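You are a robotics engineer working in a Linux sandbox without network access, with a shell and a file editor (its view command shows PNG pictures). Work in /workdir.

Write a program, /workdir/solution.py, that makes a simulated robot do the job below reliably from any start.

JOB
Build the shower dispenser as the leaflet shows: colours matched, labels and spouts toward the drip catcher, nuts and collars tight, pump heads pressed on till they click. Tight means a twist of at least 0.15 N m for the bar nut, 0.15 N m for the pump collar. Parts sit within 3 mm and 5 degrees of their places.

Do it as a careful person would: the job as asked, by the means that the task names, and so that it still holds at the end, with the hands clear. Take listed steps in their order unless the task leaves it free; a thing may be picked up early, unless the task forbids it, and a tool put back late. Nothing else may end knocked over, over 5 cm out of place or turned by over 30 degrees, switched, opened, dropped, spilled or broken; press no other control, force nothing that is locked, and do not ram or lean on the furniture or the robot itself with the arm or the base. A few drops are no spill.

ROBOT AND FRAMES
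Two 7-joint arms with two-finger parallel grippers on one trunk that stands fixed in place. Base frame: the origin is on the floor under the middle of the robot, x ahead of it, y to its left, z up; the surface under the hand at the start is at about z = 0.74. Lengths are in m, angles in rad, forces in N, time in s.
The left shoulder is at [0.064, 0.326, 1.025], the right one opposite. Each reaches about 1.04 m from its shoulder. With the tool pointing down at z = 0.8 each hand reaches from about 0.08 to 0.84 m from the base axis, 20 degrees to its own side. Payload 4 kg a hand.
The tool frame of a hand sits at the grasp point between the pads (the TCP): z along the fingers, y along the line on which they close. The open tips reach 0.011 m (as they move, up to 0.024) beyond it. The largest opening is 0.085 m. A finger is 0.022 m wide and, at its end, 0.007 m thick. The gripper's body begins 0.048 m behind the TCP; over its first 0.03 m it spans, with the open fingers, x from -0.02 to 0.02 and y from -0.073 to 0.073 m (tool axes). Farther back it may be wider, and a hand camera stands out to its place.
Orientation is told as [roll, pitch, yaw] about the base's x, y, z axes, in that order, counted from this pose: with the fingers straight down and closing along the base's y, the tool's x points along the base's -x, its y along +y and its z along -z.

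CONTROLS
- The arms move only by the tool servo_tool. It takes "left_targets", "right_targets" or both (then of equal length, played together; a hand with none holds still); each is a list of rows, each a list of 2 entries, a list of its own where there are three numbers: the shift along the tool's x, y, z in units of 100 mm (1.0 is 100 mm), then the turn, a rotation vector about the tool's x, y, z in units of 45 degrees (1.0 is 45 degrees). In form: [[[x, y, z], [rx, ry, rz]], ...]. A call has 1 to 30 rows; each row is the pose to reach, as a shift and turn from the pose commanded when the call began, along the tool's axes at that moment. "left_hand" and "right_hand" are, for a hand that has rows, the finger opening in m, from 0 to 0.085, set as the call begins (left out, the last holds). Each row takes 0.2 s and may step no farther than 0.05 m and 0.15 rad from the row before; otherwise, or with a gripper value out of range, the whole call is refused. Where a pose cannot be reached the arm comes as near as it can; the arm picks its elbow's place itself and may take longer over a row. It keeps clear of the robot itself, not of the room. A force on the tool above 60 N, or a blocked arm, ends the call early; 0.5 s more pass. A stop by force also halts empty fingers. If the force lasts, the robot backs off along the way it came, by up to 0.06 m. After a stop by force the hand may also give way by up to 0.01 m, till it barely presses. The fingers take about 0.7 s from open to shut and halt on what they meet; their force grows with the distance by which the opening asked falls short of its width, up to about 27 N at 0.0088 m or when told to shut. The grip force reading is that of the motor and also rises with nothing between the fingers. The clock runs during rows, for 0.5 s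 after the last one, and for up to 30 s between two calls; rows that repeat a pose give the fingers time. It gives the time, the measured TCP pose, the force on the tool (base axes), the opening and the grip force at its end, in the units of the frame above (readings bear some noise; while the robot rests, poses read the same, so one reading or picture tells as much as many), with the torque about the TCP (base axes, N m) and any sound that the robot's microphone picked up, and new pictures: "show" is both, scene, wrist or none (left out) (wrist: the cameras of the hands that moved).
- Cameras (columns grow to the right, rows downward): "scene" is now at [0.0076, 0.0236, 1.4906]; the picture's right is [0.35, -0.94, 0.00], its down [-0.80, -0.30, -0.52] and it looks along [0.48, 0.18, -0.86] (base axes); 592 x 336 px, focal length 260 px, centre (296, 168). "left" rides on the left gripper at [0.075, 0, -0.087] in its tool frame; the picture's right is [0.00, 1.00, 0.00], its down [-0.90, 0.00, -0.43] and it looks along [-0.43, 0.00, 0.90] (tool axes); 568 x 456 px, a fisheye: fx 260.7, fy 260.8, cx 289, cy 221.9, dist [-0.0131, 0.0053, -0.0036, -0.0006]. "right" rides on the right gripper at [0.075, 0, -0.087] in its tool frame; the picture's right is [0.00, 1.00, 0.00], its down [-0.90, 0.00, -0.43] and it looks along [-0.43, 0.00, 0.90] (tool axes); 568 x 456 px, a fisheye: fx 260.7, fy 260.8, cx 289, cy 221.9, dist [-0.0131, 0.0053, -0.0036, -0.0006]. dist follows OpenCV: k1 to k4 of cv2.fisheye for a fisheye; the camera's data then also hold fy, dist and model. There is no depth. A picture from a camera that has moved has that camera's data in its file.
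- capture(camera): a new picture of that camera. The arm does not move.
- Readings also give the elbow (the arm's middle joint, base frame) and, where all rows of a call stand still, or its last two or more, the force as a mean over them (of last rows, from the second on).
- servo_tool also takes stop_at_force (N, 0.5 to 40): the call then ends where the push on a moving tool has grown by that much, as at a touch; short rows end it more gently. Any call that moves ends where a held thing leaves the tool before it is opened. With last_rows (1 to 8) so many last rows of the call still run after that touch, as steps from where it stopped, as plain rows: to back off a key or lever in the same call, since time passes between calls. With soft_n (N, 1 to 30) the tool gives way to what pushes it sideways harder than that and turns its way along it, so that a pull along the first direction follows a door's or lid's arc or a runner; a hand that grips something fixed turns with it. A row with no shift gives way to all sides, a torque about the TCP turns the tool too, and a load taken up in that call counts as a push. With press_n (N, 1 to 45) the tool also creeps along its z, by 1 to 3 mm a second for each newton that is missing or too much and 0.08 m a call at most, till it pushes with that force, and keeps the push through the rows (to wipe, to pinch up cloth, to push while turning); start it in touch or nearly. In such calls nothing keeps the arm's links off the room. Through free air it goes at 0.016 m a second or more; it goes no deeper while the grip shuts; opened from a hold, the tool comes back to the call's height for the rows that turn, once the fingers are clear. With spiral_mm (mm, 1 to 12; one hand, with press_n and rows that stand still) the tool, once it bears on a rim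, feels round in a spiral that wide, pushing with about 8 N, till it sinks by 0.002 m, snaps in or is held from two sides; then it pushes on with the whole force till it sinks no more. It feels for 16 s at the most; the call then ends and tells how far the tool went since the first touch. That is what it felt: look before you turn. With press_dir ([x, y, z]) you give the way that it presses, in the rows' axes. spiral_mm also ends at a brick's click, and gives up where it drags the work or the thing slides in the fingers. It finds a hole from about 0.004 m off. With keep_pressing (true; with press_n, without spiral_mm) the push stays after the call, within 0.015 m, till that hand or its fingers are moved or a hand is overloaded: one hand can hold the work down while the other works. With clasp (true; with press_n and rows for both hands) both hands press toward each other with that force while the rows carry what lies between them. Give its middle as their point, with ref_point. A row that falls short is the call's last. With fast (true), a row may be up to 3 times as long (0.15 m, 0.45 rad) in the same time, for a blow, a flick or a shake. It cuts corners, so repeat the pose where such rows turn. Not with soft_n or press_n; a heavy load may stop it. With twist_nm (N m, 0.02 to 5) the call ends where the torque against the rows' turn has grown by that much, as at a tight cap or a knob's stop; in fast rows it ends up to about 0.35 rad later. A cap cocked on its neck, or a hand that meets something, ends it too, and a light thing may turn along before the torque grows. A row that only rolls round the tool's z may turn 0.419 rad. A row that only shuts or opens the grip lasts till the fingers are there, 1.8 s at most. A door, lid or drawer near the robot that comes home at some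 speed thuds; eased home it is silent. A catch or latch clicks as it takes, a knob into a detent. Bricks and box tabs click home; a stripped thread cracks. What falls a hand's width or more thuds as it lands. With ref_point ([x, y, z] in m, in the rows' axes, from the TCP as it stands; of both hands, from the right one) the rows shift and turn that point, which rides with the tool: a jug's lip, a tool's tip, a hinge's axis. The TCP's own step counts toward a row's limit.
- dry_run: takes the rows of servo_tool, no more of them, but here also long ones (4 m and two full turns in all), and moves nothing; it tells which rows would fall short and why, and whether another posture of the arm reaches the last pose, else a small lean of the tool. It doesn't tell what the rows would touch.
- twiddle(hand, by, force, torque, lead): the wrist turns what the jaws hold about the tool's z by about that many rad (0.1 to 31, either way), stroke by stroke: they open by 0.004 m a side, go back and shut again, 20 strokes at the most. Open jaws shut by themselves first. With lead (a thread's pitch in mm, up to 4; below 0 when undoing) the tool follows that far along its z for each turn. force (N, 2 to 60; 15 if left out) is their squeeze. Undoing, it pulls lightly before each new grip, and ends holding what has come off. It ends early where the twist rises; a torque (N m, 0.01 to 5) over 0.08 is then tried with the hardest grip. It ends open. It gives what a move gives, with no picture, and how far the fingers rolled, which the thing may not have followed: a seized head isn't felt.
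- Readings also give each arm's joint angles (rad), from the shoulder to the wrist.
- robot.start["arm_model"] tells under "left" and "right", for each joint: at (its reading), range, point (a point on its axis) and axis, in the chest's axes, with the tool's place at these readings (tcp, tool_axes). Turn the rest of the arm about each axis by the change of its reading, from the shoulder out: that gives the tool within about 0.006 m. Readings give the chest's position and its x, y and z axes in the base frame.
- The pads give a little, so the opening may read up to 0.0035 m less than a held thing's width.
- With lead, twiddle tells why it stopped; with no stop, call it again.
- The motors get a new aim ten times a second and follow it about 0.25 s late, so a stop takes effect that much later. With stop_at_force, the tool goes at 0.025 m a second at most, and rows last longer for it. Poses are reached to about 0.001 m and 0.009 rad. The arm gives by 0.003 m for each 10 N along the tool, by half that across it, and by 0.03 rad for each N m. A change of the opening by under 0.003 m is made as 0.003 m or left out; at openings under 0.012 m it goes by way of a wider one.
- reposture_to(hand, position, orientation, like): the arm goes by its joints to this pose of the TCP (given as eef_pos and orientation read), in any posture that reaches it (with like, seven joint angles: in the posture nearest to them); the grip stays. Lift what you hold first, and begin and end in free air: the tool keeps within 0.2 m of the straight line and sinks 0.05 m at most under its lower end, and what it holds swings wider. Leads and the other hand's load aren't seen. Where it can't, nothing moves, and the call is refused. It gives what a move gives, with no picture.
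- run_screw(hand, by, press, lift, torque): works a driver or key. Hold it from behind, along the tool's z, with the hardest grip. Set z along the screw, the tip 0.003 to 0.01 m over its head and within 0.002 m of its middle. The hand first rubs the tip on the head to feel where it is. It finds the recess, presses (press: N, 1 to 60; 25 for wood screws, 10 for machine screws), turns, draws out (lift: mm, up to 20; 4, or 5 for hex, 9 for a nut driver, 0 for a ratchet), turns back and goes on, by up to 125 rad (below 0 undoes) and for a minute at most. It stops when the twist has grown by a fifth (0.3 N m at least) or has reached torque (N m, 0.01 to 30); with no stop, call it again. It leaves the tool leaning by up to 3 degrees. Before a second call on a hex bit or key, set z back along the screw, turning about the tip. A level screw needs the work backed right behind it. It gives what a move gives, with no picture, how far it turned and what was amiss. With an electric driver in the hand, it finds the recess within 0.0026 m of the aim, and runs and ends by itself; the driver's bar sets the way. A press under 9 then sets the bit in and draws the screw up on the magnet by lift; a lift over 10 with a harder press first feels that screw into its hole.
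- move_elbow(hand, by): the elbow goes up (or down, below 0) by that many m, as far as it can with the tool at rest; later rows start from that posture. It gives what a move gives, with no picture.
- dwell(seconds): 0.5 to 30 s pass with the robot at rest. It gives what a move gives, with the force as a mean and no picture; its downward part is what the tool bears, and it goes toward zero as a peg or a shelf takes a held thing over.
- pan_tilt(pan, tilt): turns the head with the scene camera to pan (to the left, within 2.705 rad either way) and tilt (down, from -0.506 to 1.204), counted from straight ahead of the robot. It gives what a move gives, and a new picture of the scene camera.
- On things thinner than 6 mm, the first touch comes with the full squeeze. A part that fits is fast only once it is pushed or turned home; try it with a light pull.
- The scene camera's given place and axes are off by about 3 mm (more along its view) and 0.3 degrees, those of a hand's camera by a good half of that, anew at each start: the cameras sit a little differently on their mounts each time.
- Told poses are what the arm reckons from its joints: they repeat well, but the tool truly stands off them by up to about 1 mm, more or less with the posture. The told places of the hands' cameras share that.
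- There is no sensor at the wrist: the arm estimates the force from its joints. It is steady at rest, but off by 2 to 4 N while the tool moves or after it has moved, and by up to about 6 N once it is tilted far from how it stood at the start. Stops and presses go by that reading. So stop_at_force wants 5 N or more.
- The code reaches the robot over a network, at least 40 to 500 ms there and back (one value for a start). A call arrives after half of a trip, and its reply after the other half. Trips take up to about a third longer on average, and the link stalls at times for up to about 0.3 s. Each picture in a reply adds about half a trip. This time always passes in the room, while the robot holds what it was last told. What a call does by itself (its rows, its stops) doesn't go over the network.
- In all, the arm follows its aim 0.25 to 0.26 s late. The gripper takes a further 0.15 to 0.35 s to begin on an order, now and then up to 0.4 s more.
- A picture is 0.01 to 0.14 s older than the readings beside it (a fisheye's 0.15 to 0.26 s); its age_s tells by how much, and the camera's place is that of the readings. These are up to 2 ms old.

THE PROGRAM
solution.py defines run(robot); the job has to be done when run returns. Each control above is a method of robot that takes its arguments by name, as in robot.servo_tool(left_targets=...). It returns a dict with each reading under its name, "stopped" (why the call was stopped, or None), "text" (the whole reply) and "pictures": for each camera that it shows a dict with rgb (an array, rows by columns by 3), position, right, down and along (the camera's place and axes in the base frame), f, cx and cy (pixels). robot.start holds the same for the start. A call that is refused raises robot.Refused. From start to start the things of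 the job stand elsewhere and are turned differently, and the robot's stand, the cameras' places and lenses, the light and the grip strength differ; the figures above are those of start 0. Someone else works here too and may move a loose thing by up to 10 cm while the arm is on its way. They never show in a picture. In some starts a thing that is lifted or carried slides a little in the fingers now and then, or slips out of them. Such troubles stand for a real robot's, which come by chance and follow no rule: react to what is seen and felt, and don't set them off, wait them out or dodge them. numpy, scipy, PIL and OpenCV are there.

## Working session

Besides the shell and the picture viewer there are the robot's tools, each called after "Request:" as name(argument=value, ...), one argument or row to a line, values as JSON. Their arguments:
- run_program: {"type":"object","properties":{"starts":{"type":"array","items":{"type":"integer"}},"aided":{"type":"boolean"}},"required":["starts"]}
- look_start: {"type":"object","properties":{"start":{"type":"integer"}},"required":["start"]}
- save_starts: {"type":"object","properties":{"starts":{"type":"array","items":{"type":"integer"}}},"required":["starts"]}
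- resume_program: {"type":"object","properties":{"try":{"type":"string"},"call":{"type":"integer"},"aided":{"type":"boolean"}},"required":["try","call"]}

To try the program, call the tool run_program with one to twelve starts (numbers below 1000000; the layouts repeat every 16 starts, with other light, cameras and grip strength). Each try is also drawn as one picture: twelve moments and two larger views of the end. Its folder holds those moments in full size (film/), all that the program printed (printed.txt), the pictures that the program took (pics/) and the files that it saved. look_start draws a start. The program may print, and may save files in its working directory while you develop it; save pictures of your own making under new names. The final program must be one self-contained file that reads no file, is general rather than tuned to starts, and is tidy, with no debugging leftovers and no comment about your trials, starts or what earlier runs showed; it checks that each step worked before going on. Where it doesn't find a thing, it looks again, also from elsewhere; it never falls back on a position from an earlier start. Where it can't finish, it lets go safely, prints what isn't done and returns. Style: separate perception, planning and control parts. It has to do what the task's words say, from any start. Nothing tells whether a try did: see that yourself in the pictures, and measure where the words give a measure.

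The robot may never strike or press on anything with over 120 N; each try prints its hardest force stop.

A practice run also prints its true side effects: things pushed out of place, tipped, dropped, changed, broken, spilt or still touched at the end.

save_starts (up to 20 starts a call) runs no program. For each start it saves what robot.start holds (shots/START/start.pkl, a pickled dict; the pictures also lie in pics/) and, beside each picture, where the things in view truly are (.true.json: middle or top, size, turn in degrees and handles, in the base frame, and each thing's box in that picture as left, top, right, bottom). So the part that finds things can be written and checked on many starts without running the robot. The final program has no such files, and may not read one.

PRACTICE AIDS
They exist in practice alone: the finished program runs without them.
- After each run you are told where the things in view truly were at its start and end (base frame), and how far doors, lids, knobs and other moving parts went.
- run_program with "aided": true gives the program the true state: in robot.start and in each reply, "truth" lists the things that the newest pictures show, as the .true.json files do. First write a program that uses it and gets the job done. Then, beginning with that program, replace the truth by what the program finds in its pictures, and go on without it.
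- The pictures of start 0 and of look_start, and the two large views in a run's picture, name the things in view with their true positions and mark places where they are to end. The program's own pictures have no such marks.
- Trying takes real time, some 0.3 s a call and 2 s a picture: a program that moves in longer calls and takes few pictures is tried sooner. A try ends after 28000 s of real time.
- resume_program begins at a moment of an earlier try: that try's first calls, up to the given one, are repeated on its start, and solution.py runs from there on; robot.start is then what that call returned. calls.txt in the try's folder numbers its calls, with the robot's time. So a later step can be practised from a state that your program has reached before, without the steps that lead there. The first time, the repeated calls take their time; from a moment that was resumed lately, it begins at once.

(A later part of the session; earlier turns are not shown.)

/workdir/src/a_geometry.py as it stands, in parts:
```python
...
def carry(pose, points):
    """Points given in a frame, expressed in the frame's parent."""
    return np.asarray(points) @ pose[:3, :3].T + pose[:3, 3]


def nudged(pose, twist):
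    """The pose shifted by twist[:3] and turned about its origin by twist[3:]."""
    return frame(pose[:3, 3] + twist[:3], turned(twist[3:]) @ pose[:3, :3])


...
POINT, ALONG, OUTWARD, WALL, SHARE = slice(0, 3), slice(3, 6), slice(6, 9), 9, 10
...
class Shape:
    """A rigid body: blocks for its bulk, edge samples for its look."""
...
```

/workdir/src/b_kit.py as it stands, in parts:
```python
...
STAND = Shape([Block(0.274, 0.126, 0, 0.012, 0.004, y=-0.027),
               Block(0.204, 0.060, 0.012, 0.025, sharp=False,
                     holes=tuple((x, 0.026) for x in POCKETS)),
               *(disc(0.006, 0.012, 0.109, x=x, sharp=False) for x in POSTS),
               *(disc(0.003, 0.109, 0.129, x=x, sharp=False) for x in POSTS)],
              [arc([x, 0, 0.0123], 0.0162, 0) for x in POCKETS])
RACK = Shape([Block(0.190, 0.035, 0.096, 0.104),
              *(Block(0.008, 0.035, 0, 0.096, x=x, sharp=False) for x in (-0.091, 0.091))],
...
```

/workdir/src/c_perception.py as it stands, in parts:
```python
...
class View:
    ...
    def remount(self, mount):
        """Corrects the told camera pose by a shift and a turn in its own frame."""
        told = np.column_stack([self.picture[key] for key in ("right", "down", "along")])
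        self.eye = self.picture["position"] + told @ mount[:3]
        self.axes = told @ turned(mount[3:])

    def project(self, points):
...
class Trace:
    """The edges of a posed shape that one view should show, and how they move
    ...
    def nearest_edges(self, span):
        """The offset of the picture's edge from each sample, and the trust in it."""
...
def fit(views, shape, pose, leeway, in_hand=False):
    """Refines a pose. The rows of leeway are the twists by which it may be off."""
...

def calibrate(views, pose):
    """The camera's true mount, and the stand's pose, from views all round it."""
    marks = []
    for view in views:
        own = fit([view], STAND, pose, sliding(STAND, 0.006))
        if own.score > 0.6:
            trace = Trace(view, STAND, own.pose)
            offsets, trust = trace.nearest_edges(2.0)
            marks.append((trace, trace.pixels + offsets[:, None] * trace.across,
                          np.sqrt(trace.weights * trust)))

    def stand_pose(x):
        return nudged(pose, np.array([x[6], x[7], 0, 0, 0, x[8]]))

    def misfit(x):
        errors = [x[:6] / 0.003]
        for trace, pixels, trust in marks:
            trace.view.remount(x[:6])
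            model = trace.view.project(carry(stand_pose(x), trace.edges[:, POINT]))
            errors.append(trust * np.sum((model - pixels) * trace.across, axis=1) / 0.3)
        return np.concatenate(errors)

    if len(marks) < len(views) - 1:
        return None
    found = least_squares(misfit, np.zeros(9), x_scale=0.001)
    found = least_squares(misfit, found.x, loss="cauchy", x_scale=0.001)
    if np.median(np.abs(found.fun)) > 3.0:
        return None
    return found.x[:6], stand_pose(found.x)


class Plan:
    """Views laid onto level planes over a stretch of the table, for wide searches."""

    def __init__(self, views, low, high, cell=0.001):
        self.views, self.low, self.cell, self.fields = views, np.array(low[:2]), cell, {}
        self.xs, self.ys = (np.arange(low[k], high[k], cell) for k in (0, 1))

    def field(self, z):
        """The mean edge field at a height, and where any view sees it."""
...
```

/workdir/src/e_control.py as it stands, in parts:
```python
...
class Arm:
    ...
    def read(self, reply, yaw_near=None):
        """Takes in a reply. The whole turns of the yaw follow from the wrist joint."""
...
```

```bash
cd /workdir; python3 - <<'E'
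s=open('/workdir/src/c_perception.py').read()
a=s.index('def calibrate('); b=s.index('class Plan:')
s=s[:a]+'''def calibrate(views, pose):
    """The camera's true mount and the stand's pose, from views all round its dots."""
    marks = []
    for view in views:
        own = fit([view], DOTS, pose, np.diag([0.008, 0.008, 0.005, 0, 0, 0.03])[[0, 1, 2, 5]])
        if own.score < 0.6:
            return None
        trace = Trace(view, DOTS, own.pose)
        offsets, trust = trace.nearest_edges(2.0)
        marks.append((trace, trace.pixels + offsets[:, None] * trace.across,
                      np.sqrt(trace.weights * trust)))

    def stand_pose(x):
        return nudged(pose, np.array([x[6], x[7], 0, 0, 0, x[8]]))

    def misfit(x):
        errors = [x[:6] / 0.001]
        for trace, pixels, trust in marks:
            trace.view.remount(x[:6])
            rims = trace.edges[:, POINT] + x[9] * trace.edges[:, OUTWARD]
            model = trace.view.project(carry(stand_pose(x), rims))
            errors.append(trust * np.sum((model - pixels) * trace.across, axis=1) / 0.3)
        return np.concatenate(errors)

    found = least_squares(misfit, np.zeros(10), loss="soft_l1", x_scale=0.001)
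    return (found.x[:6], stand_pose(found.x)) if np.median(np.abs(found.fun)) < 1.0 else None


'''+s[b:]
open('/workdir/src/c_perception.py','w').write(s)
s=open('/workdir/src/b_kit.py').read()
s=s.replace('''RACK = Shape(''','''DOTS = Shape([block._replace(sharp=False) for block in STAND.blocks], STAND.drawn)
RACK = Shape(''')
open('/workdir/src/b_kit.py','w').write(s)
E
dev/py /tmp/t2.py 20
```

```text
16 [-1.12 -0.77  0.3  -2.14  5.53 -1.03] err [-0.5  0.5] views [0.34 0.4  0.24 0.2  0.69 0.57 0.35] [0.76 0.8  0.85 0.81 0.88 0.94 0.83]
17 [-2.8  -0.84  3.91  4.47  3.54  0.68] err [-0.6 -0. ] views [0.29 0.37 0.33 0.21 0.34 0.17 0.35] [0.8  0.85 0.77 0.78 0.88 0.86 0.88]
18 [ 1.11  0.46 -1.76  2.    0.33 -0.62] err [-2.5 -0.3] views [0.39 0.22 0.15 0.35 0.27 0.05 0.05] [0.88 0.91 0.88 0.88 0.91 0.93 0.92]
19 [-0.31  0.38 -3.84 -5.06  2.64  0.13] err [-0.6 -0.3] views [0.4  0.18 0.29 0.11 0.28 0.14 0.18] [0.83 0.89 0.91 0.88 0.91 0.94 0.87]
20 [-2.71  0.08  2.84  0.64  5.87  3.09] err [-0.1 -0.3] views [0.13 0.26 0.31 0.4  0.38 0.37 0.34] [0.79 0.84 0.8  0.82 0.91 0.92 0.9 ]
21 [ 0.59  0.45 -2.53  0.28  3.86 -1.88] err [-0.9  0.9] views [0.06 0.27 0.44 0.09 0.32 0.13 0.09] [0.89 0.9  0.92 0.89 0.87 0.93 0.93]
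22 [-1.26  1.28 -1.8  -0.32  2.91 -0.62] err [0.4 0.7] views [0.24 0.15 0.45 0.52 0.17 0.14 0.63] [0.84 0.88 0.87 0.82 0.91 0.9  0.92]
23 [ 0.9   0.82 -1.88 -2.11  2.3  -3.31] err [-1.1 -0.9] views [0.08 0.02 0.28 0.27 0.52 0.08 0.15] [0.86 0.91 0.87 0.87 0.92 0.95 0.94]
24 [ 0.14  0.93  2.66  2.16  4.07 -1.3 ] err [-0.2  1.2] views [0.1  0.25 0.45 0.25 0.32 0.15 0.19] [0.86 0.86 0.87 0.83 0.88 0.92 0.92]
25 [-1.63 -2.54 -0.59 -5.31 -0.24 -0.24] err [-1.1  1. ] views [0.5  0.49 0.12 0.21 0.06 0.12 0.33] [0.85 0.85 0.86 0.79 0.9  0.88 0.91]
26 [ 2.11  1.06 -1.68 -0.27  4.34  0.07] err [-0.4  0.6] views [0.21 0.26 0.35 0.16 0.26 0.05 0.2 ] [0.84 0.89 0.88 0.81 0.92 0.93 0.9 ]
27 [ 1.03  1.13 -0.35 -1.22  3.91 -2.21] err [0.9 0.8] views [0.19 0.38 0.12 0.15 0.59 0.11 0.18] [0.83 0.89 0.85 0.81 0.92 0.9  0.91]
('bar', 'score') 0.93 0.01 12 | ('bar', np.str_('z0ci')) -2.85 1.44 5 | ('bar', np.str_('z8ci')) 0.04 0.09 12 | ('bar', np.str_('z8sx-')) -0.5 0.26 12 | ('bar', np.str_('z8sy+')) -0.07 0.05 12 | ('bar', np.str_('z8sy-')) -0.07 0.04 12 | ('catcher', 'score') 0.96 0.02 12 | ('catcher', np.str_('z18co')) -0.34 0.44 12 | ('catcher', np.str_('z18sx+')) 0.22 0.0 1 | ('catcher', np.str_('z18sx-')) 0.05 0.07 11 | ('catcher', np.str_('z18sy+')) -0.05 0.09 12 | ('catcher', np.str_('z18sy-')) -0.05 0.09 12 | ('collar', 'score') 0.95 0.03 12 | ('collar', np.str_('z0ci')) -1.02 1.25 2 | ('collar', np.str_('z18ci')) 0.08 0.05 12 | ('collar', np.str_('z18co')) 0.28 0.09 12 | ('core', 'score') 0.65 0.05 12 | ('core', np.str_('z102co')) -0.09 0.08 12 | ('core', np.str_('z116co')) 0.27 0.15 12 | ('core', np.str_('z129co')) -0.17 0.31 12 | ('flask', 'score') 0.57 0.02 12 | ('flask', np.str_('z128ci')) -0.07 0.07 12 | ('flask', np.str_('z128co')) 0.06 0.03 12 | ('flask', np.str_('z96sx+'))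 -0.55 0.27 12 | ('flask', np.str_('z96sx-')) -0.61 0.08 12 | ('flask', np.str_('z96sy+')) -0.79 0.06 12 | ('flask', np.str_('z96sy-')) -0.72 0.1 12 | ('head', 'score') 0.75 0.02 12 | ('head', np.str_('z20co')) 0.13 0.18 12 | ('head', np.str_('z20sy-')) -1.08 0.0 1 | ('head', np.str_('z21co')) 0.04 0.05 12 | ('head', np.str_('z22co')) -0.07 0.07 12 | ('head', np.str_('z23co')) 0.03 0.03 12 | ('nut', 'score') 0.95 0.01 12 | ('nut', np.str_('z13ci')) -0.1 0.06 12 | ('nut', np.str_('z13co')) 0.18 0.06 12 | ('rack', 'score') 0.63 0.17 12 | ('rack', np.str_('z104sx-')) 0.18 0.23 2 | ('rack', np.str_('z104sy+')) -0.03 1.02 12 | ('rack', np.str_('z104sy-')) -0.02 1.29 12 | ('ring', 'score') 0.97 0.01 12 | ('ring', np.str_('z8ci')) -0.05 0.07 12 | ('ring', np.str_('z8co')) 0.21 0.04 12 | ('stand', 'score') 0.84 0.04 12 | ('stand', np.str_('z12co')) -0.2 0.05 12 | ('stand', np.str_('z12sx+')) -1.15 0.46 9 | ('stand', np.str_('z12sx-')) -1.15 0.29 9 | ('stand', np.str_('z12sy+')) -0.49 0.27 12 | ('stand', np.str_('z12sy-')) -0.81 0.19 12 | Traceback (most recent call last):
  File "/tmp/t2.py", line 23, in <module>
    _m.save('/tmp/a.png',np.vstack([np.hstack(big[:2]),np.hstack(big[2:]),np.hstack(sm)]))
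    ^^
NameError: name '_m' is not defined. Did you mean: 'm'?
```

View /tmp/a.png

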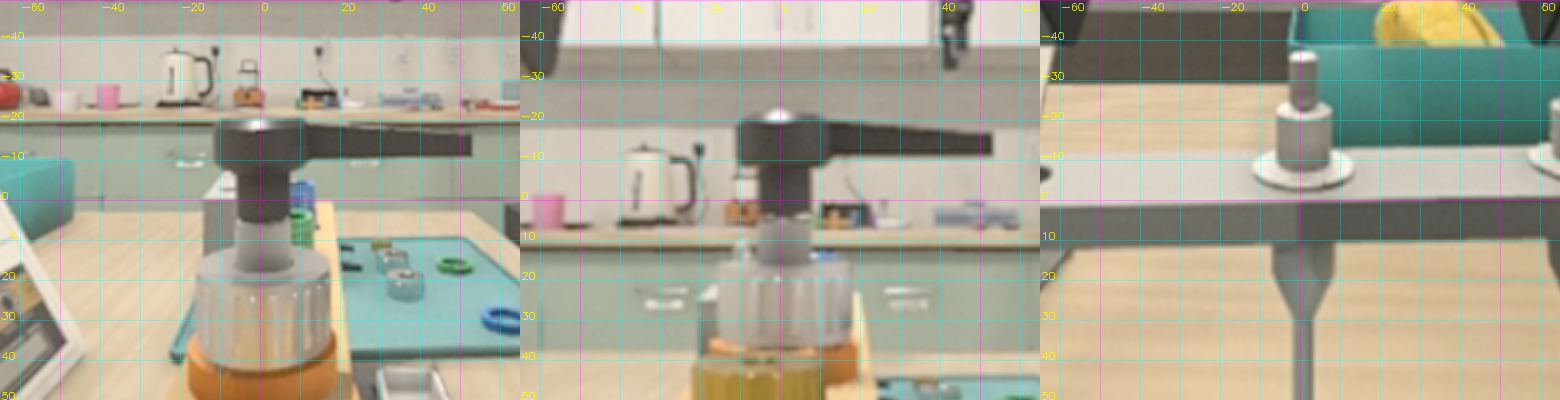

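```bash
cd /workdir && ls && ls src dev exp runs | head -100 && cat src/a_geometry.py
```

```text
dev
exp
pics
runs
shots
solution.py
src
start0
tab.py
dev:
base.py
cal0.py
lib.py
mont.py
py
view.py

exp:
core.py
d1.py
m1.py
m1b.py
m2.py
m3.py
m4.py
m5.py
m6.py
m7.py
m8.py

runs:
002_start1
003_start0
004_start4
005_start4
006_start0
007_start4
008_start4
009_start4
010_start4
011_start4
012_start4
013_start4
014_start4
015_start4
016_start16
016_start17
016_start18
016_start19
016_start20
016_start21
016_start22
016_start23
016_start24
016_start25
016_start26
016_start27
017_start4
018_start4

src:
a_geometry.py
b_kit.py
c_perception.py
e_control.py
"""Builds the shower dispenser with the left arm, guided by its hand camera.

Sections: geometry, the kit, perception, planning, control, the job.
Lengths are in m, angles in rad, forces in N; poses are 4 x 4 matrices.
"""
from dataclasses import dataclass, field, replace
from typing import NamedTuple

import cv2
import numpy as np
from scipy.fft import fft2, ifft2
from scipy.optimize import least_squares, linear_sum_assignment
from scipy.spatial.transform import Rotation

# =============================================================================
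# Geometry
# =============================================================================

UP = np.array([0.0, 0.0, 1.0])
FINGERS_DOWN = np.diag([-1.0, 1.0, -1.0])
TURN = 2 * np.pi


def wrap(angle, period=TURN):
    return (angle + period / 2) % period - period / 2


def heading(yaw):
    return np.array([np.cos(yaw), np.sin(yaw), 0.0])


def bearing(vector):
    return np.arctan2(vector[1], vector[0])


def turned(rotation_vector):
    return Rotation.from_rotvec(rotation_vector).as_matrix()


def turn_of(matrix):
    return Rotation.from_matrix(matrix).as_rotvec()


def frame(position=(0, 0, 0), axes=np.eye(3)):
    pose = np.eye(4)
    pose[:3, :3], pose[:3, 3] = axes, position
    return pose


def upright(position, yaw=0.0):
    return frame(position, turned(UP * yaw))


def inverse(pose):
    return np.linalg.inv(pose)


def carry(pose, points):
    """Points given in a frame, expressed in the frame's parent."""
    return np.asarray(points) @ pose[:3, :3].T + pose[:3, 3]


def nudged(pose, twist):
    """The pose shifted by twist[:3] and turned about its origin by twist[3:]."""
    return frame(pose[:3, 3] + twist[:3], turned(twist[3:]) @ pose[:3, :3])


def yaw_of(pose):
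    return bearing(pose[:3, 0])


def tilt_of(pose):
    return np.arccos(np.clip(pose[2, 2], -1, 1))


def at_height(point, z):
    return np.array([point[0], point[1], z])


def spacing(a, b):
    """Horizontal distance between two points."""
    return np.hypot(a[0] - b[0], a[1] - b[1])


class Hand(NamedTuple):
    """A pose of the tool. Yaw is counted on through whole turns; a positive
    pitch leans the wrist away from the camera's side, about the closing axis."""
    position: np.ndarray
    yaw: float
    pitch: float = 0.0
    roll: float = 0.0

    @property
    def pose(self):
        axes = Rotation.from_euler("xyz", [self.roll, self.pitch, self.yaw]).as_matrix()
        return frame(self.position, axes @ FINGERS_DOWN)

    def at(self, position):
        return Hand(np.asarray(position, float), self.yaw, self.pitch)

    def raised(self, by):
        return self.at(self.position + UP * by)

    def at_height(self, z):
        return self.at(at_height(self.position, z))


def hand_of(pose, yaw_near):
    roll, pitch, yaw = Rotation.from_matrix(pose[:3, :3] @ FINGERS_DOWN).as_euler("xyz")
    return Hand(pose[:3, 3], yaw_near + wrap(yaw - yaw_near), pitch, roll)


class Block(NamedTuple):
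    """An upright prism with a rounded rectangle for its outline."""
    length: float
    width: float
    bottom: float
    top: float
    corner: float = 0.0
    x: float = 0.0
    y: float = 0.0
    holes: tuple = ()       # (offset along x, radius) of round holes through it
    sharp: bool = True      # whether its edges show well in a picture

    def shifted(self, by):
        return self._replace(x=self.x + by[0], y=self.y + by[1],
                             bottom=self.bottom + by[2], top=self.top + by[2])

    def distance(self, points):
        """Signed distance of points from the block."""
        x, y, z = points[..., 0] - self.x, points[..., 1] - self.y, points[..., 2]
        a = np.abs(x) - self.length / 2 + self.corner
        b = np.abs(y) - self.width / 2 + self.corner
        side = (np.hypot(np.maximum(a, 0), np.maximum(b, 0))
                + np.minimum(np.maximum(a, b), 0) - self.corner)
        for offset, radius in self.holes:
            side = np.maximum(side, radius - np.hypot(x - offset, y))
        end = np.maximum(self.bottom - z, z - self.top)
        return (np.hypot(np.maximum(side, 0), np.maximum(end, 0))
                + np.minimum(np.maximum(side, end), 0))

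    def corners(self):
        """Points whose hull is the block, with round corners as polygons."""
        angles = (np.arange(16) + 0.5) * TURN / 16
        c, s = np.cos(angles), np.sin(angles)
        x = self.x + np.sign(c) * (self.length / 2 - self.corner) + c * self.corner
        y = self.y + np.sign(s) * (self.width / 2 - self.corner) + s * self.corner
        return np.unique([(a, b, z) for a, b in zip(x, y) for z in (self.bottom, self.top)], axis=0)

    def rim(self):
        """Edge samples round the top face and its holes."""
        a, b = self.length / 2 - self.corner, self.width / 2 - self.corner
        wall, pieces = self.top - self.bottom, []
        for k, (sx, sy) in enumerate(((1, 1), (-1, 1), (-1, -1), (1, -1))):
            centre = np.array([self.x + sx * a, self.y + sy * b, self.top])
            start = centre + self.corner * heading((k + 1) * TURN / 4)
            side = 2 * (b if k % 2 else a) * heading((k + 2) * TURN / 4)
            pieces += [arc(centre, self.corner, wall, k * TURN / 4, TURN / 4),
                       segment(start, start + side, wall)]
        for offset, radius in self.holes:
            hole = arc([self.x + offset, self.y, self.top], radius, wall)
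            hole[:, OUTWARD] *= -1
            pieces.append(hole)
        return np.vstack(pieces)


def disc(radius, bottom, top, bore=0.0, **more):
    return Block(2 * radius, 2 * radius, bottom, top, radius,
                 holes=((0.0, bore),) if bore else (), **more)


# An edge sample is a row: its point, the edge's direction, the direction away
# from the material, the height of the wall under it, the length it stands for.
POINT, ALONG, OUTWARD, WALL, SHARE = slice(0, 3), slice(3, 6), slice(6, 9), 9, 10


def arc(centre, radius, wall, start=0.0, sweep=TURN):
    count = int(np.ceil(radius * sweep / 0.0015))
    angles = start + (np.arange(count) + 0.5) * sweep / max(count, 1)
    rows = [[*(centre + radius * heading(a)), *heading(a + TURN / 4), *heading(a),
             wall, radius * sweep / count] for a in angles]
    return np.reshape(rows, (-1, 11))


def segment(start, end, wall):
    """A straight edge with the material on its left."""
    run = np.subtract(end, start)
    length = np.linalg.norm(run)
    count = int(np.ceil(length / (0.002 if length < 0.06 else 0.004) - 1e-6))
    rows = [[*(start + run * (k + 0.5) / count), *run / length,
             *heading(bearing(run) - TURN / 4), wall, length / count] for k in range(count)]
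    return np.reshape(rows, (-1, 11))


class Shape:
    """A rigid body: blocks for its bulk, edge samples for its look."""

    def __init__(self, blocks, edges=(), period=TURN):
        self.blocks = list(blocks)
        self.period = period    # the turn after which it looks the same; 0 if round
        self.top = max(block.top for block in self.blocks)
        self.hull = np.vstack([block.corners() for block in self.blocks])
        self.radius = np.hypot(*self.hull[:, :2].T).max()
        self.drawn = list(edges)
        self.edges = np.vstack([np.zeros((0, 11)), *self.drawn,
                                *(block.rim() for block in self.blocks if block.sharp)])

    def with_parts(self, parts):
        """This shape together with others, given as (shape, offset)."""
        blocks, edges = list(self.blocks), list(self.drawn)
        for shape, offset in parts:
            blocks += [block.shifted(offset) for block in shape.blocks]
            edges += [rows + np.r_[offset, np.zeros(8)] for rows in shape.drawn]
        return Shape(blocks, edges, self.period)

    def distance(self, points):
        return np.min([block.distance(points) for block in self.blocks], axis=0)

    def shows(self, points, eye):
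        """Which points of its surface the shape itself leaves in sight of the eye."""
        rays = eye - points
        rays /= np.linalg.norm(rays, axis=1, keepdims=True)
        steps = np.arange(0.002, min(0.2, 2 * self.radius + self.top), 0.003)
        return self.distance(points + steps[:, None, None] * rays).min(axis=0) > -0.0002
```

```bash
cd /workdir && cat src/b_kit.py src/c_perception.py
```

```text
# =============================================================================
# The kit. Each shape has its origin at the middle of its foot, its length
# along x and its front (label, spout, the stand's catcher side) toward -y.
# =============================================================================

TABLE = 0.740
TRAY = TABLE + 0.004
POCKETS = (-0.072, 0.0, 0.072)
POSTS = (-0.122, 0.122)
RACK_HOLES = (-0.070, 0.0, 0.070)

STAND = Shape([Block(0.274, 0.126, 0, 0.012, 0.004, y=-0.027),
               Block(0.204, 0.060, 0.012, 0.025, sharp=False,
                     holes=tuple((x, 0.026) for x in POCKETS)),
               *(disc(0.006, 0.012, 0.109, x=x, sharp=False) for x in POSTS),
               *(disc(0.003, 0.109, 0.129, x=x, sharp=False) for x in POSTS)],
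              [arc([x, 0, 0.0123], 0.0162, 0) for x in POCKETS])
DOTS = Shape([block._replace(sharp=False) for block in STAND.blocks], STAND.drawn)
RACK = Shape([Block(0.190, 0.035, 0.096, 0.104),
              *(Block(0.008, 0.035, 0, 0.096, x=x, sharp=False) for x in (-0.091, 0.091))],
             period=np.pi)
CATCHER = Shape([Block(0.200, 0.034, 0, 0.018, 0.005)], period=np.pi)
FLASK = Shape([Block(0.050, 0.050, 0, 0.096, 0.004), disc(0.012, 0.096, 0.128, 0.0094)],
              period=TURN / 4)
BAR = Shape([Block(0.268, 0.044, 0, 0.008, 0.001,
                   holes=(*((x, 0.0142) for x in POCKETS), *((x, 0.0037) for x in POSTS)))],
            period=np.pi)
NUT = Shape([disc(0.012, 0, 0.013, 0.0033)], period=0)
RING = Shape([disc(0.0185, 0, 0.008, 0.0135)], period=0)
CORE = Shape([disc(0.0025, 0, 0.068, sharp=False), disc(0.0077, 0.068, 0.100, sharp=False),
              disc(0.0125, 0.100, 0.1015), disc(0.0066, 0.1015, 0.116),
              disc(0.0033, 0.116, 0.129)], period=0)
COLLAR = Shape([disc(0.0165, 0, 0.018, 0.0073)], period=0)
HEAD = Shape([disc(0.0065, 0, 0.012, sharp=False), disc(0.0123, 0.012, 0.0232),
              Block(0.008, 0.042, 0.014, 0.0195, y=-0.031, sharp=False)],
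             [segment([-0.0060, -0.0125, 0.0228], [-0.0040, -0.0525, 0.0198], 0.007),
              segment([-0.0040, -0.0525, 0.0198], [0.0040, -0.0525, 0.0198], 0.006),
              segment([0.0040, -0.0525, 0.0198], [0.0060, -0.0125, 0.0228], 0.007)])

CAMERA = np.array([0.075, 0.0, -0.087])     # in the tool frame


def tip_reach(opening):
    """How far the fingertips stand beyond the TCP; the fingers swing on links."""
    link = 0.05715
    return 0.011 + np.sqrt(link ** 2 - (opening / 2 - 0.0056) ** 2) - 0.766 * link


def hand_blocks(opening):
    """The gripper and its camera, in the tool frame."""
    tip, half = tip_reach(opening), opening / 2
    blocks = [Block(0.040, 0.070, -0.100, -0.048), disc(0.040, -0.300, -0.098),
              Block(0.022, 0.040, -0.120, -0.080, x=-0.048),
              Block(0.060, 0.028, -0.125, -0.080, x=0.068),
              Block(0.050, 0.094, -0.170, -0.130, x=0.055)]
    for side in (-1, 1):
        blocks += [Block(0.022, 0.008, tip - 0.038, tip, y=side * (half + 0.004)),
                   Block(0.039, 0.031, tip - 0.062, tip - 0.038, y=side * (half + 0.0155)),
                   Block(0.028, 0.042, -0.092, tip - 0.062, y=side * 0.050)]
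    return blocks


# =============================================================================
# Perception: shapes are found by matching their edges in hand camera pictures
# =============================================================================

def edge_field(image, valid):
    """Per pixel: the edge's doubled direction as a vector that is about 1 long
    on the ridge of any clear edge, and the edge's plain strength."""
    smooth = cv2.GaussianBlur(image, (0, 0), 0.7)
    gx, gy = cv2.Sobel(smooth, -1, 1, 0) / 8, cv2.Sobel(smooth, -1, 0, 1) / 8
    xx, yy, xy = (gx * gx).sum(2), (gy * gy).sum(2), (gx * gy).sum(2)
    grain = np.percentile((xx + yy)[valid], 30) if valid.any() else 1.0
    scale = valid / (cv2.dilate(xx + yy, np.ones((3, 3))) + 5 * grain + 1)
    return np.dstack([(xx - yy) * scale, 2 * xy * scale, np.sqrt(xx + yy)]).astype(np.float32)


def lookup(image, pixels, interpolation=cv2.INTER_LINEAR):
    pixels = np.atleast_3d(pixels).astype(np.float32)
    return cv2.remap(image, pixels[..., 0], pixels[..., 1], interpolation)


class View:
    """One fisheye picture, with the hand and what it holds masked out."""

    def __init__(self, picture, mount, hand_pose, opening, held=None):
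        self.picture, self.hand_pose = picture, hand_pose
        self.rgb = picture["rgb"].astype(np.float32)
        self.remount(mount)
        rows, columns = np.indices(self.rgb.shape[:2])
        lens = np.hypot(columns - picture["cx"], rows - picture["cy"]) < 1.03 * picture["f"]
        lens[:3], lens[-3:], lens[:, :3], lens[:, -3:] = False, False, False, False
        gripper = [b for b in hand_blocks(opening) if b.x == 0 and b.top > -0.09]
        self.beside_hand = self.without(lens, gripper, hand_pose)
        self.beside_load = (self.without(self.beside_hand, held[0].blocks, held[1])
                            if held else self.beside_hand)
        self.edges = edge_field(self.rgb, lens)

    def remount(self, mount):
        """Corrects the told camera pose by a shift and a turn in its own frame."""
        told = np.column_stack([self.picture[key] for key in ("right", "down", "along")])
        self.eye = self.picture["position"] + told @ mount[:3]
        self.axes = told @ turned(mount[3:])

    def project(self, points):
        picture = self.picture
        x, y, z = np.moveaxis((points - self.eye) @ self.axes, -1, 0)
        radius = np.hypot(x, y) + 1e-12
        angle = np.arctan2(radius, z)
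        gain = angle * np.polyval([*picture["dist"][::-1], 1], angle ** 2) / radius
        return np.stack([picture["cx"] + picture["f"] * gain * x,
                         picture["cy"] + picture["fy"] * gain * y], -1)

    def without(self, mask, blocks, pose):
        hidden = np.zeros(mask.shape, np.uint8)
        for block in blocks:
            outline = cv2.convexHull(self.project(carry(pose, block.corners())).astype(np.int32))
            cv2.fillConvexPoly(hidden, outline, 1)
        return mask & (cv2.dilate(hidden, np.ones((7, 7))) == 0)

    def sees(self, points, in_hand=False):
        mask = self.beside_hand if in_hand else self.beside_load
        pixels = self.project(points).reshape(-1, points.shape[-2], 2)
        return lookup(mask.astype(np.uint8), pixels, cv2.INTER_NEAREST).reshape(points.shape[:-1]) > 0

    def colours(self, points):
        """The colours of those of the points that are in sight."""
        return lookup(self.rgb, self.project(points)[None])[0][self.sees(points)]


class Fit(NamedTuple):
    pose: np.ndarray
    score: float    # about 1 where all edges in sight match, about 0 by chance
    seen: float     # the length of edge in sight, as a share of all in one view


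class Trace:
    """The edges of a posed shape that one view should show, and how they move
    in the picture, across themselves, when the shape is nudged."""

    def __init__(self, view, shape, pose, in_hand=False):
        self.view = view
        eye, edges = carry(inverse(pose), view.eye), shape.edges
        feet = edges - np.outer(edges[:, WALL], np.r_[UP, np.zeros(8)])
        walled = np.sum((eye - edges[:, POINT]) * edges[:, OUTWARD], axis=1) > 0
        walled &= edges[:, WALL] > 0
        self.locate(edges, pose)
        depth = np.abs(np.sum((view.project(carry(pose, feet[:, POINT])) - self.pixels)
                              * self.across, axis=1))
        weights = np.r_[np.where(walled & (depth > 0.6), 0.4, 1.0),
                        np.where(walled & (depth > 3) & (edges[:, WALL] < 0.02), 0.3, 0.0)]
        edges = np.vstack([edges, feet])
        shown = (weights > 0) & view.sees(carry(pose, edges[:, POINT]), in_hand)
        shown[shown] = shape.shows(edges[shown, POINT], eye)
        self.edges, self.weights = edges[shown], (weights * edges[:, SHARE] / 0.002)[shown]
        self.seen = self.weights.sum() * 0.002 / shape.edges[:, SHARE].sum()
        self.locate(self.edges, pose)

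    def locate(self, edges, pose):
        self.points = carry(pose, edges[:, POINT])
        self.pixels = self.view.project(self.points)
        along = self.view.project(self.points + 1e-4 * edges[:, ALONG] @ pose[:3, :3].T) - self.pixels
        self.across = along[:, ::-1] * (1, -1) / np.linalg.norm(along, axis=1, keepdims=True)
        self.lever = self.points - pose[:3, 3]

    def rates(self):
        """Pixels across each edge per unit of twist."""
        moved = self.view.project(self.points + 1e-4 * np.eye(3)[:, None]) - self.pixels
        shift = np.sum(moved * self.across, axis=2).T / 1e-4
        return np.hstack([shift, np.cross(self.lever, shift)])

    def profiles(self, offsets):
        """The evidence of a parallel edge, and its strength, at offsets across."""
        pixels = self.pixels[:, None] + offsets[:, None] * self.across[:, None]
        found = lookup(self.view.edges, pixels, cv2.INTER_CUBIC)
        x, y = self.across[:, :1], self.across[:, 1:]
        return found[..., 0] * (x * x - y * y) + found[..., 1] * 2 * x * y, found[..., 2]

    def nearest_edges(self, span):
        """The offset of the picture's edge from each sample, and the trust in it."""
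        offsets = np.arange(-span - 1, span + 1.01, 0.5)
        evidence, strength = self.profiles(offsets)
        left, middle, right = strength[:, :-2], strength[:, 1:-1], strength[:, 2:]
        merit = (middle >= left) * (middle > right) * np.maximum(evidence[:, 1:-1], 0)
        best = np.argmax(merit * np.sqrt(np.abs(middle)) * np.exp(-(offsets[1:-1] / span) ** 2), axis=1)
        left, middle, right, merit = (a[np.arange(len(best)), best] for a in (left, middle, right, merit))
        between = np.clip((left - right) / (2 * (left - 2 * middle + right) - 1e-6), -1, 1)
        return offsets[1:-1][best] + 0.5 * between, merit


def traces_of(views, shape, pose, in_hand=False):
    traces = [Trace(view, shape, pose, in_hand) for view in views]
    return [trace for trace in traces if len(trace.edges) >= 6]


def fit(views, shape, pose, leeway, in_hand=False):
    """Refines a pose. The rows of leeway are the twists by which it may be off."""
    leeway, amounts = np.asarray(leeway), np.zeros(len(leeway))
    for stage, span in enumerate((None, 2.0, 1.5, 1.5)):
        now = nudged(pose, amounts @ leeway)
        if stage < 2:
            traces = traces_of(views, shape, now, in_hand)
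        if not traces:
            return Fit(pose, 0.0, 0.0)
        for trace in traces:
            trace.locate(trace.edges, now)
        rates = np.vstack([trace.rates() for trace in traces]) @ leeway.T
        weights = np.concatenate([trace.weights for trace in traces])
        if span is None:
            amounts = best_guess(traces, rates, weights)
            continue
        offsets, trust = np.hstack([trace.nearest_edges(span) for trace in traces])
        change = np.zeros_like(amounts)
        for scale in (1.0, 0.6, 0.4, 0.3, 0.3):
            pull = weights * trust / (1 + ((offsets - rates @ change) / scale) ** 2) / 0.5 ** 2
            change = np.linalg.solve(rates.T * pull @ rates + np.eye(len(change)),
                                     rates.T * pull @ offsets - amounts)
        amounts = amounts + change
    evidence = np.concatenate([trace.profiles(np.array([-0.5, 0, 0.5]))[0].max(axis=1)
                               for trace in traces])
    return Fit(nudged(pose, amounts @ leeway), np.average(evidence, weights=weights),
               max(trace.seen for trace in traces))


def best_guess(traces, rates, weights):
    """Tries poses all over the leeway and returns the one with most evidence."""
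    span = int(min(np.abs(rates).sum(axis=1).max() + 1, 24))
    evidence = np.vstack([trace.profiles(np.arange(-span, span + 0.1, 0.5))[0] for trace in traces])
    evidence = cv2.GaussianBlur(evidence, (7, 1), 1.2)
    some = slice(None, None, 1 + len(weights) // 400)
    rates, weights, evidence = rates[some], weights[some], evidence[some]
    best, random = np.zeros(rates.shape[1]), np.random.default_rng(0)
    for spread in (1.0, 0.3, 0.1):
        guesses = best + spread * random.uniform(-1, 1, (1000, len(best)))
        guesses[0] = best
        index = np.clip(np.rint(2 * (guesses @ rates.T + span)), 0, 4 * span).astype(int)
        support = evidence[np.arange(len(weights)), index] @ weights / weights.sum()
        best = guesses[np.argmax(support - 0.01 * (guesses ** 2).sum(axis=1))]
    return best


def sliding(shape, reach, turn=None):
    """The leeway of a thing that lies on a level surface."""
    leeway = np.diag([reach, reach, 0, 0, 0, reach / shape.radius if turn is None else turn])
    return leeway[[0, 1, 5] if shape.period else [0, 1]]


def calibrate(views, pose):
    """The camera's true mount and the stand's pose, from views all round its dots."""
    marks = []
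    for view in views:
        own = fit([view], DOTS, pose, np.diag([0.008, 0.008, 0.005, 0, 0, 0.03])[[0, 1, 2, 5]])
        if own.score < 0.6:
            return None
        trace = Trace(view, DOTS, own.pose)
        offsets, trust = trace.nearest_edges(2.0)
        marks.append((trace, trace.pixels + offsets[:, None] * trace.across,
                      np.sqrt(trace.weights * trust)))

    def stand_pose(x):
        return nudged(pose, np.array([x[6], x[7], 0, 0, 0, x[8]]))

    def misfit(x):
        errors = [x[:6] / 0.001]
        for trace, pixels, trust in marks:
            trace.view.remount(x[:6])
            rims = trace.edges[:, POINT] + x[9] * trace.edges[:, OUTWARD]
            model = trace.view.project(carry(stand_pose(x), rims))
            errors.append(trust * np.sum((model - pixels) * trace.across, axis=1) / 0.3)
        return np.concatenate(errors)

    found = least_squares(misfit, np.zeros(10), loss="soft_l1", x_scale=0.001)
    return (found.x[:6], stand_pose(found.x)) if np.median(np.abs(found.fun)) < 1.0 else None


class Plan:
    """Views laid onto level planes over a stretch of the table, for wide searches."""

    def __init__(self, views, low, high, cell=0.001):
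        self.views, self.low, self.cell, self.fields = views, np.array(low[:2]), cell, {}
        self.xs, self.ys = (np.arange(low[k], high[k], cell) for k in (0, 1))

    def field(self, z):
        """The mean edge field at a height, and where any view sees it."""
        key = round(z / 0.002)
        if key not in self.fields:
            total = np.zeros((len(self.ys), len(self.xs), 3), np.float32)
            for view in self.views:
                height = view.eye[2] - z
                near = [np.flatnonzero(np.abs(axis - view.eye[k]) < height)
                        for k, axis in enumerate((self.xs, self.ys))]
                if min(map(len, near)) < 8:
                    continue
                x, y = np.meshgrid(self.xs[near[0]], self.ys[near[1]])
                points = np.dstack([x, y, np.full_like(x, z)])
                slant = np.hypot(x - view.eye[0], y - view.eye[1]) / height
                valid = view.sees(points) & (slant < 1)
                weight = valid * np.exp(-4 * slant ** 2)
                found = edge_field(lookup(view.rgb, view.project(points), cv2.INTER_CUBIC), valid)
                found[..., 2] = 1
                total[np.ix_(near[1], near[0])] += found * weight[..., None]
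            self.fields[key] = total[..., :2] / (total[..., 2:] + 0.01)
        return self.fields[key]

    def search(self, shape, rest, count, yaws=None):
        """The likeliest poses of a shape that rests as in the pose rest, slid and
        turned anywhere on the plan."""
        edges = shape.edges[shape.shows(shape.edges[:, POINT], carry(inverse(rest), UP * 10))]
        if yaws is None:
            yaws = np.arange(0, shape.period or 1e-9, 3 * self.cell / shape.radius)
        heights = carry(rest, edges[:, POINT])[:, 2]
        levels = np.round(heights / 0.008)
        size = cv2.getOptimalDFTSize(len(self.ys)), cv2.getOptimalDFTSize(len(self.xs))
        layers = [(levels == level, spectrum(self.field(heights[levels == level].mean()), size))
                  for level in np.unique(levels)]
        best, best_yaw = np.full(size, -1.0), np.zeros(size)
        for yaw in yaws:
            pose = upright((0, 0, 0), yaw) @ rest
            cells = np.rint(carry(pose, edges[:, POINT]) / self.cell).astype(int)
            along = edges[:, ALONG] @ pose[:3, :3].T
            votes = -np.exp(2j * np.arctan2(along[:, 1], along[:, 0])) * edges[:, SHARE]
            product = 0
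            for chosen, transform in layers:
                stamp = np.zeros(size, np.complex64)
                np.add.at(stamp, (cells[chosen, 1] % size[0], cells[chosen, 0] % size[1]), votes[chosen])
                product = product + transform * np.conj(fft2(stamp))
            score = ifft2(product).real / edges[:, SHARE].sum()
            best_yaw[score > best] = yaw
            best = np.maximum(best, score)
        poses = []
        for _ in range(count):
            row, column = np.unravel_index(np.argmax(best), size)
            place = (*(self.low + self.cell * np.array([column, row])), 0)
            poses.append((upright(place, best_yaw[row, column]) @ rest, best[row, column]))
            cv2.circle(best, (int(column), int(row)), int(0.01 / self.cell), -1.0, -1)
        return poses


def spectrum(edges, size):
    smooth = cv2.GaussianBlur(edges, (0, 0), 0.7)
    return fft2(smooth[..., 0] + 1j * smooth[..., 1], size)
```

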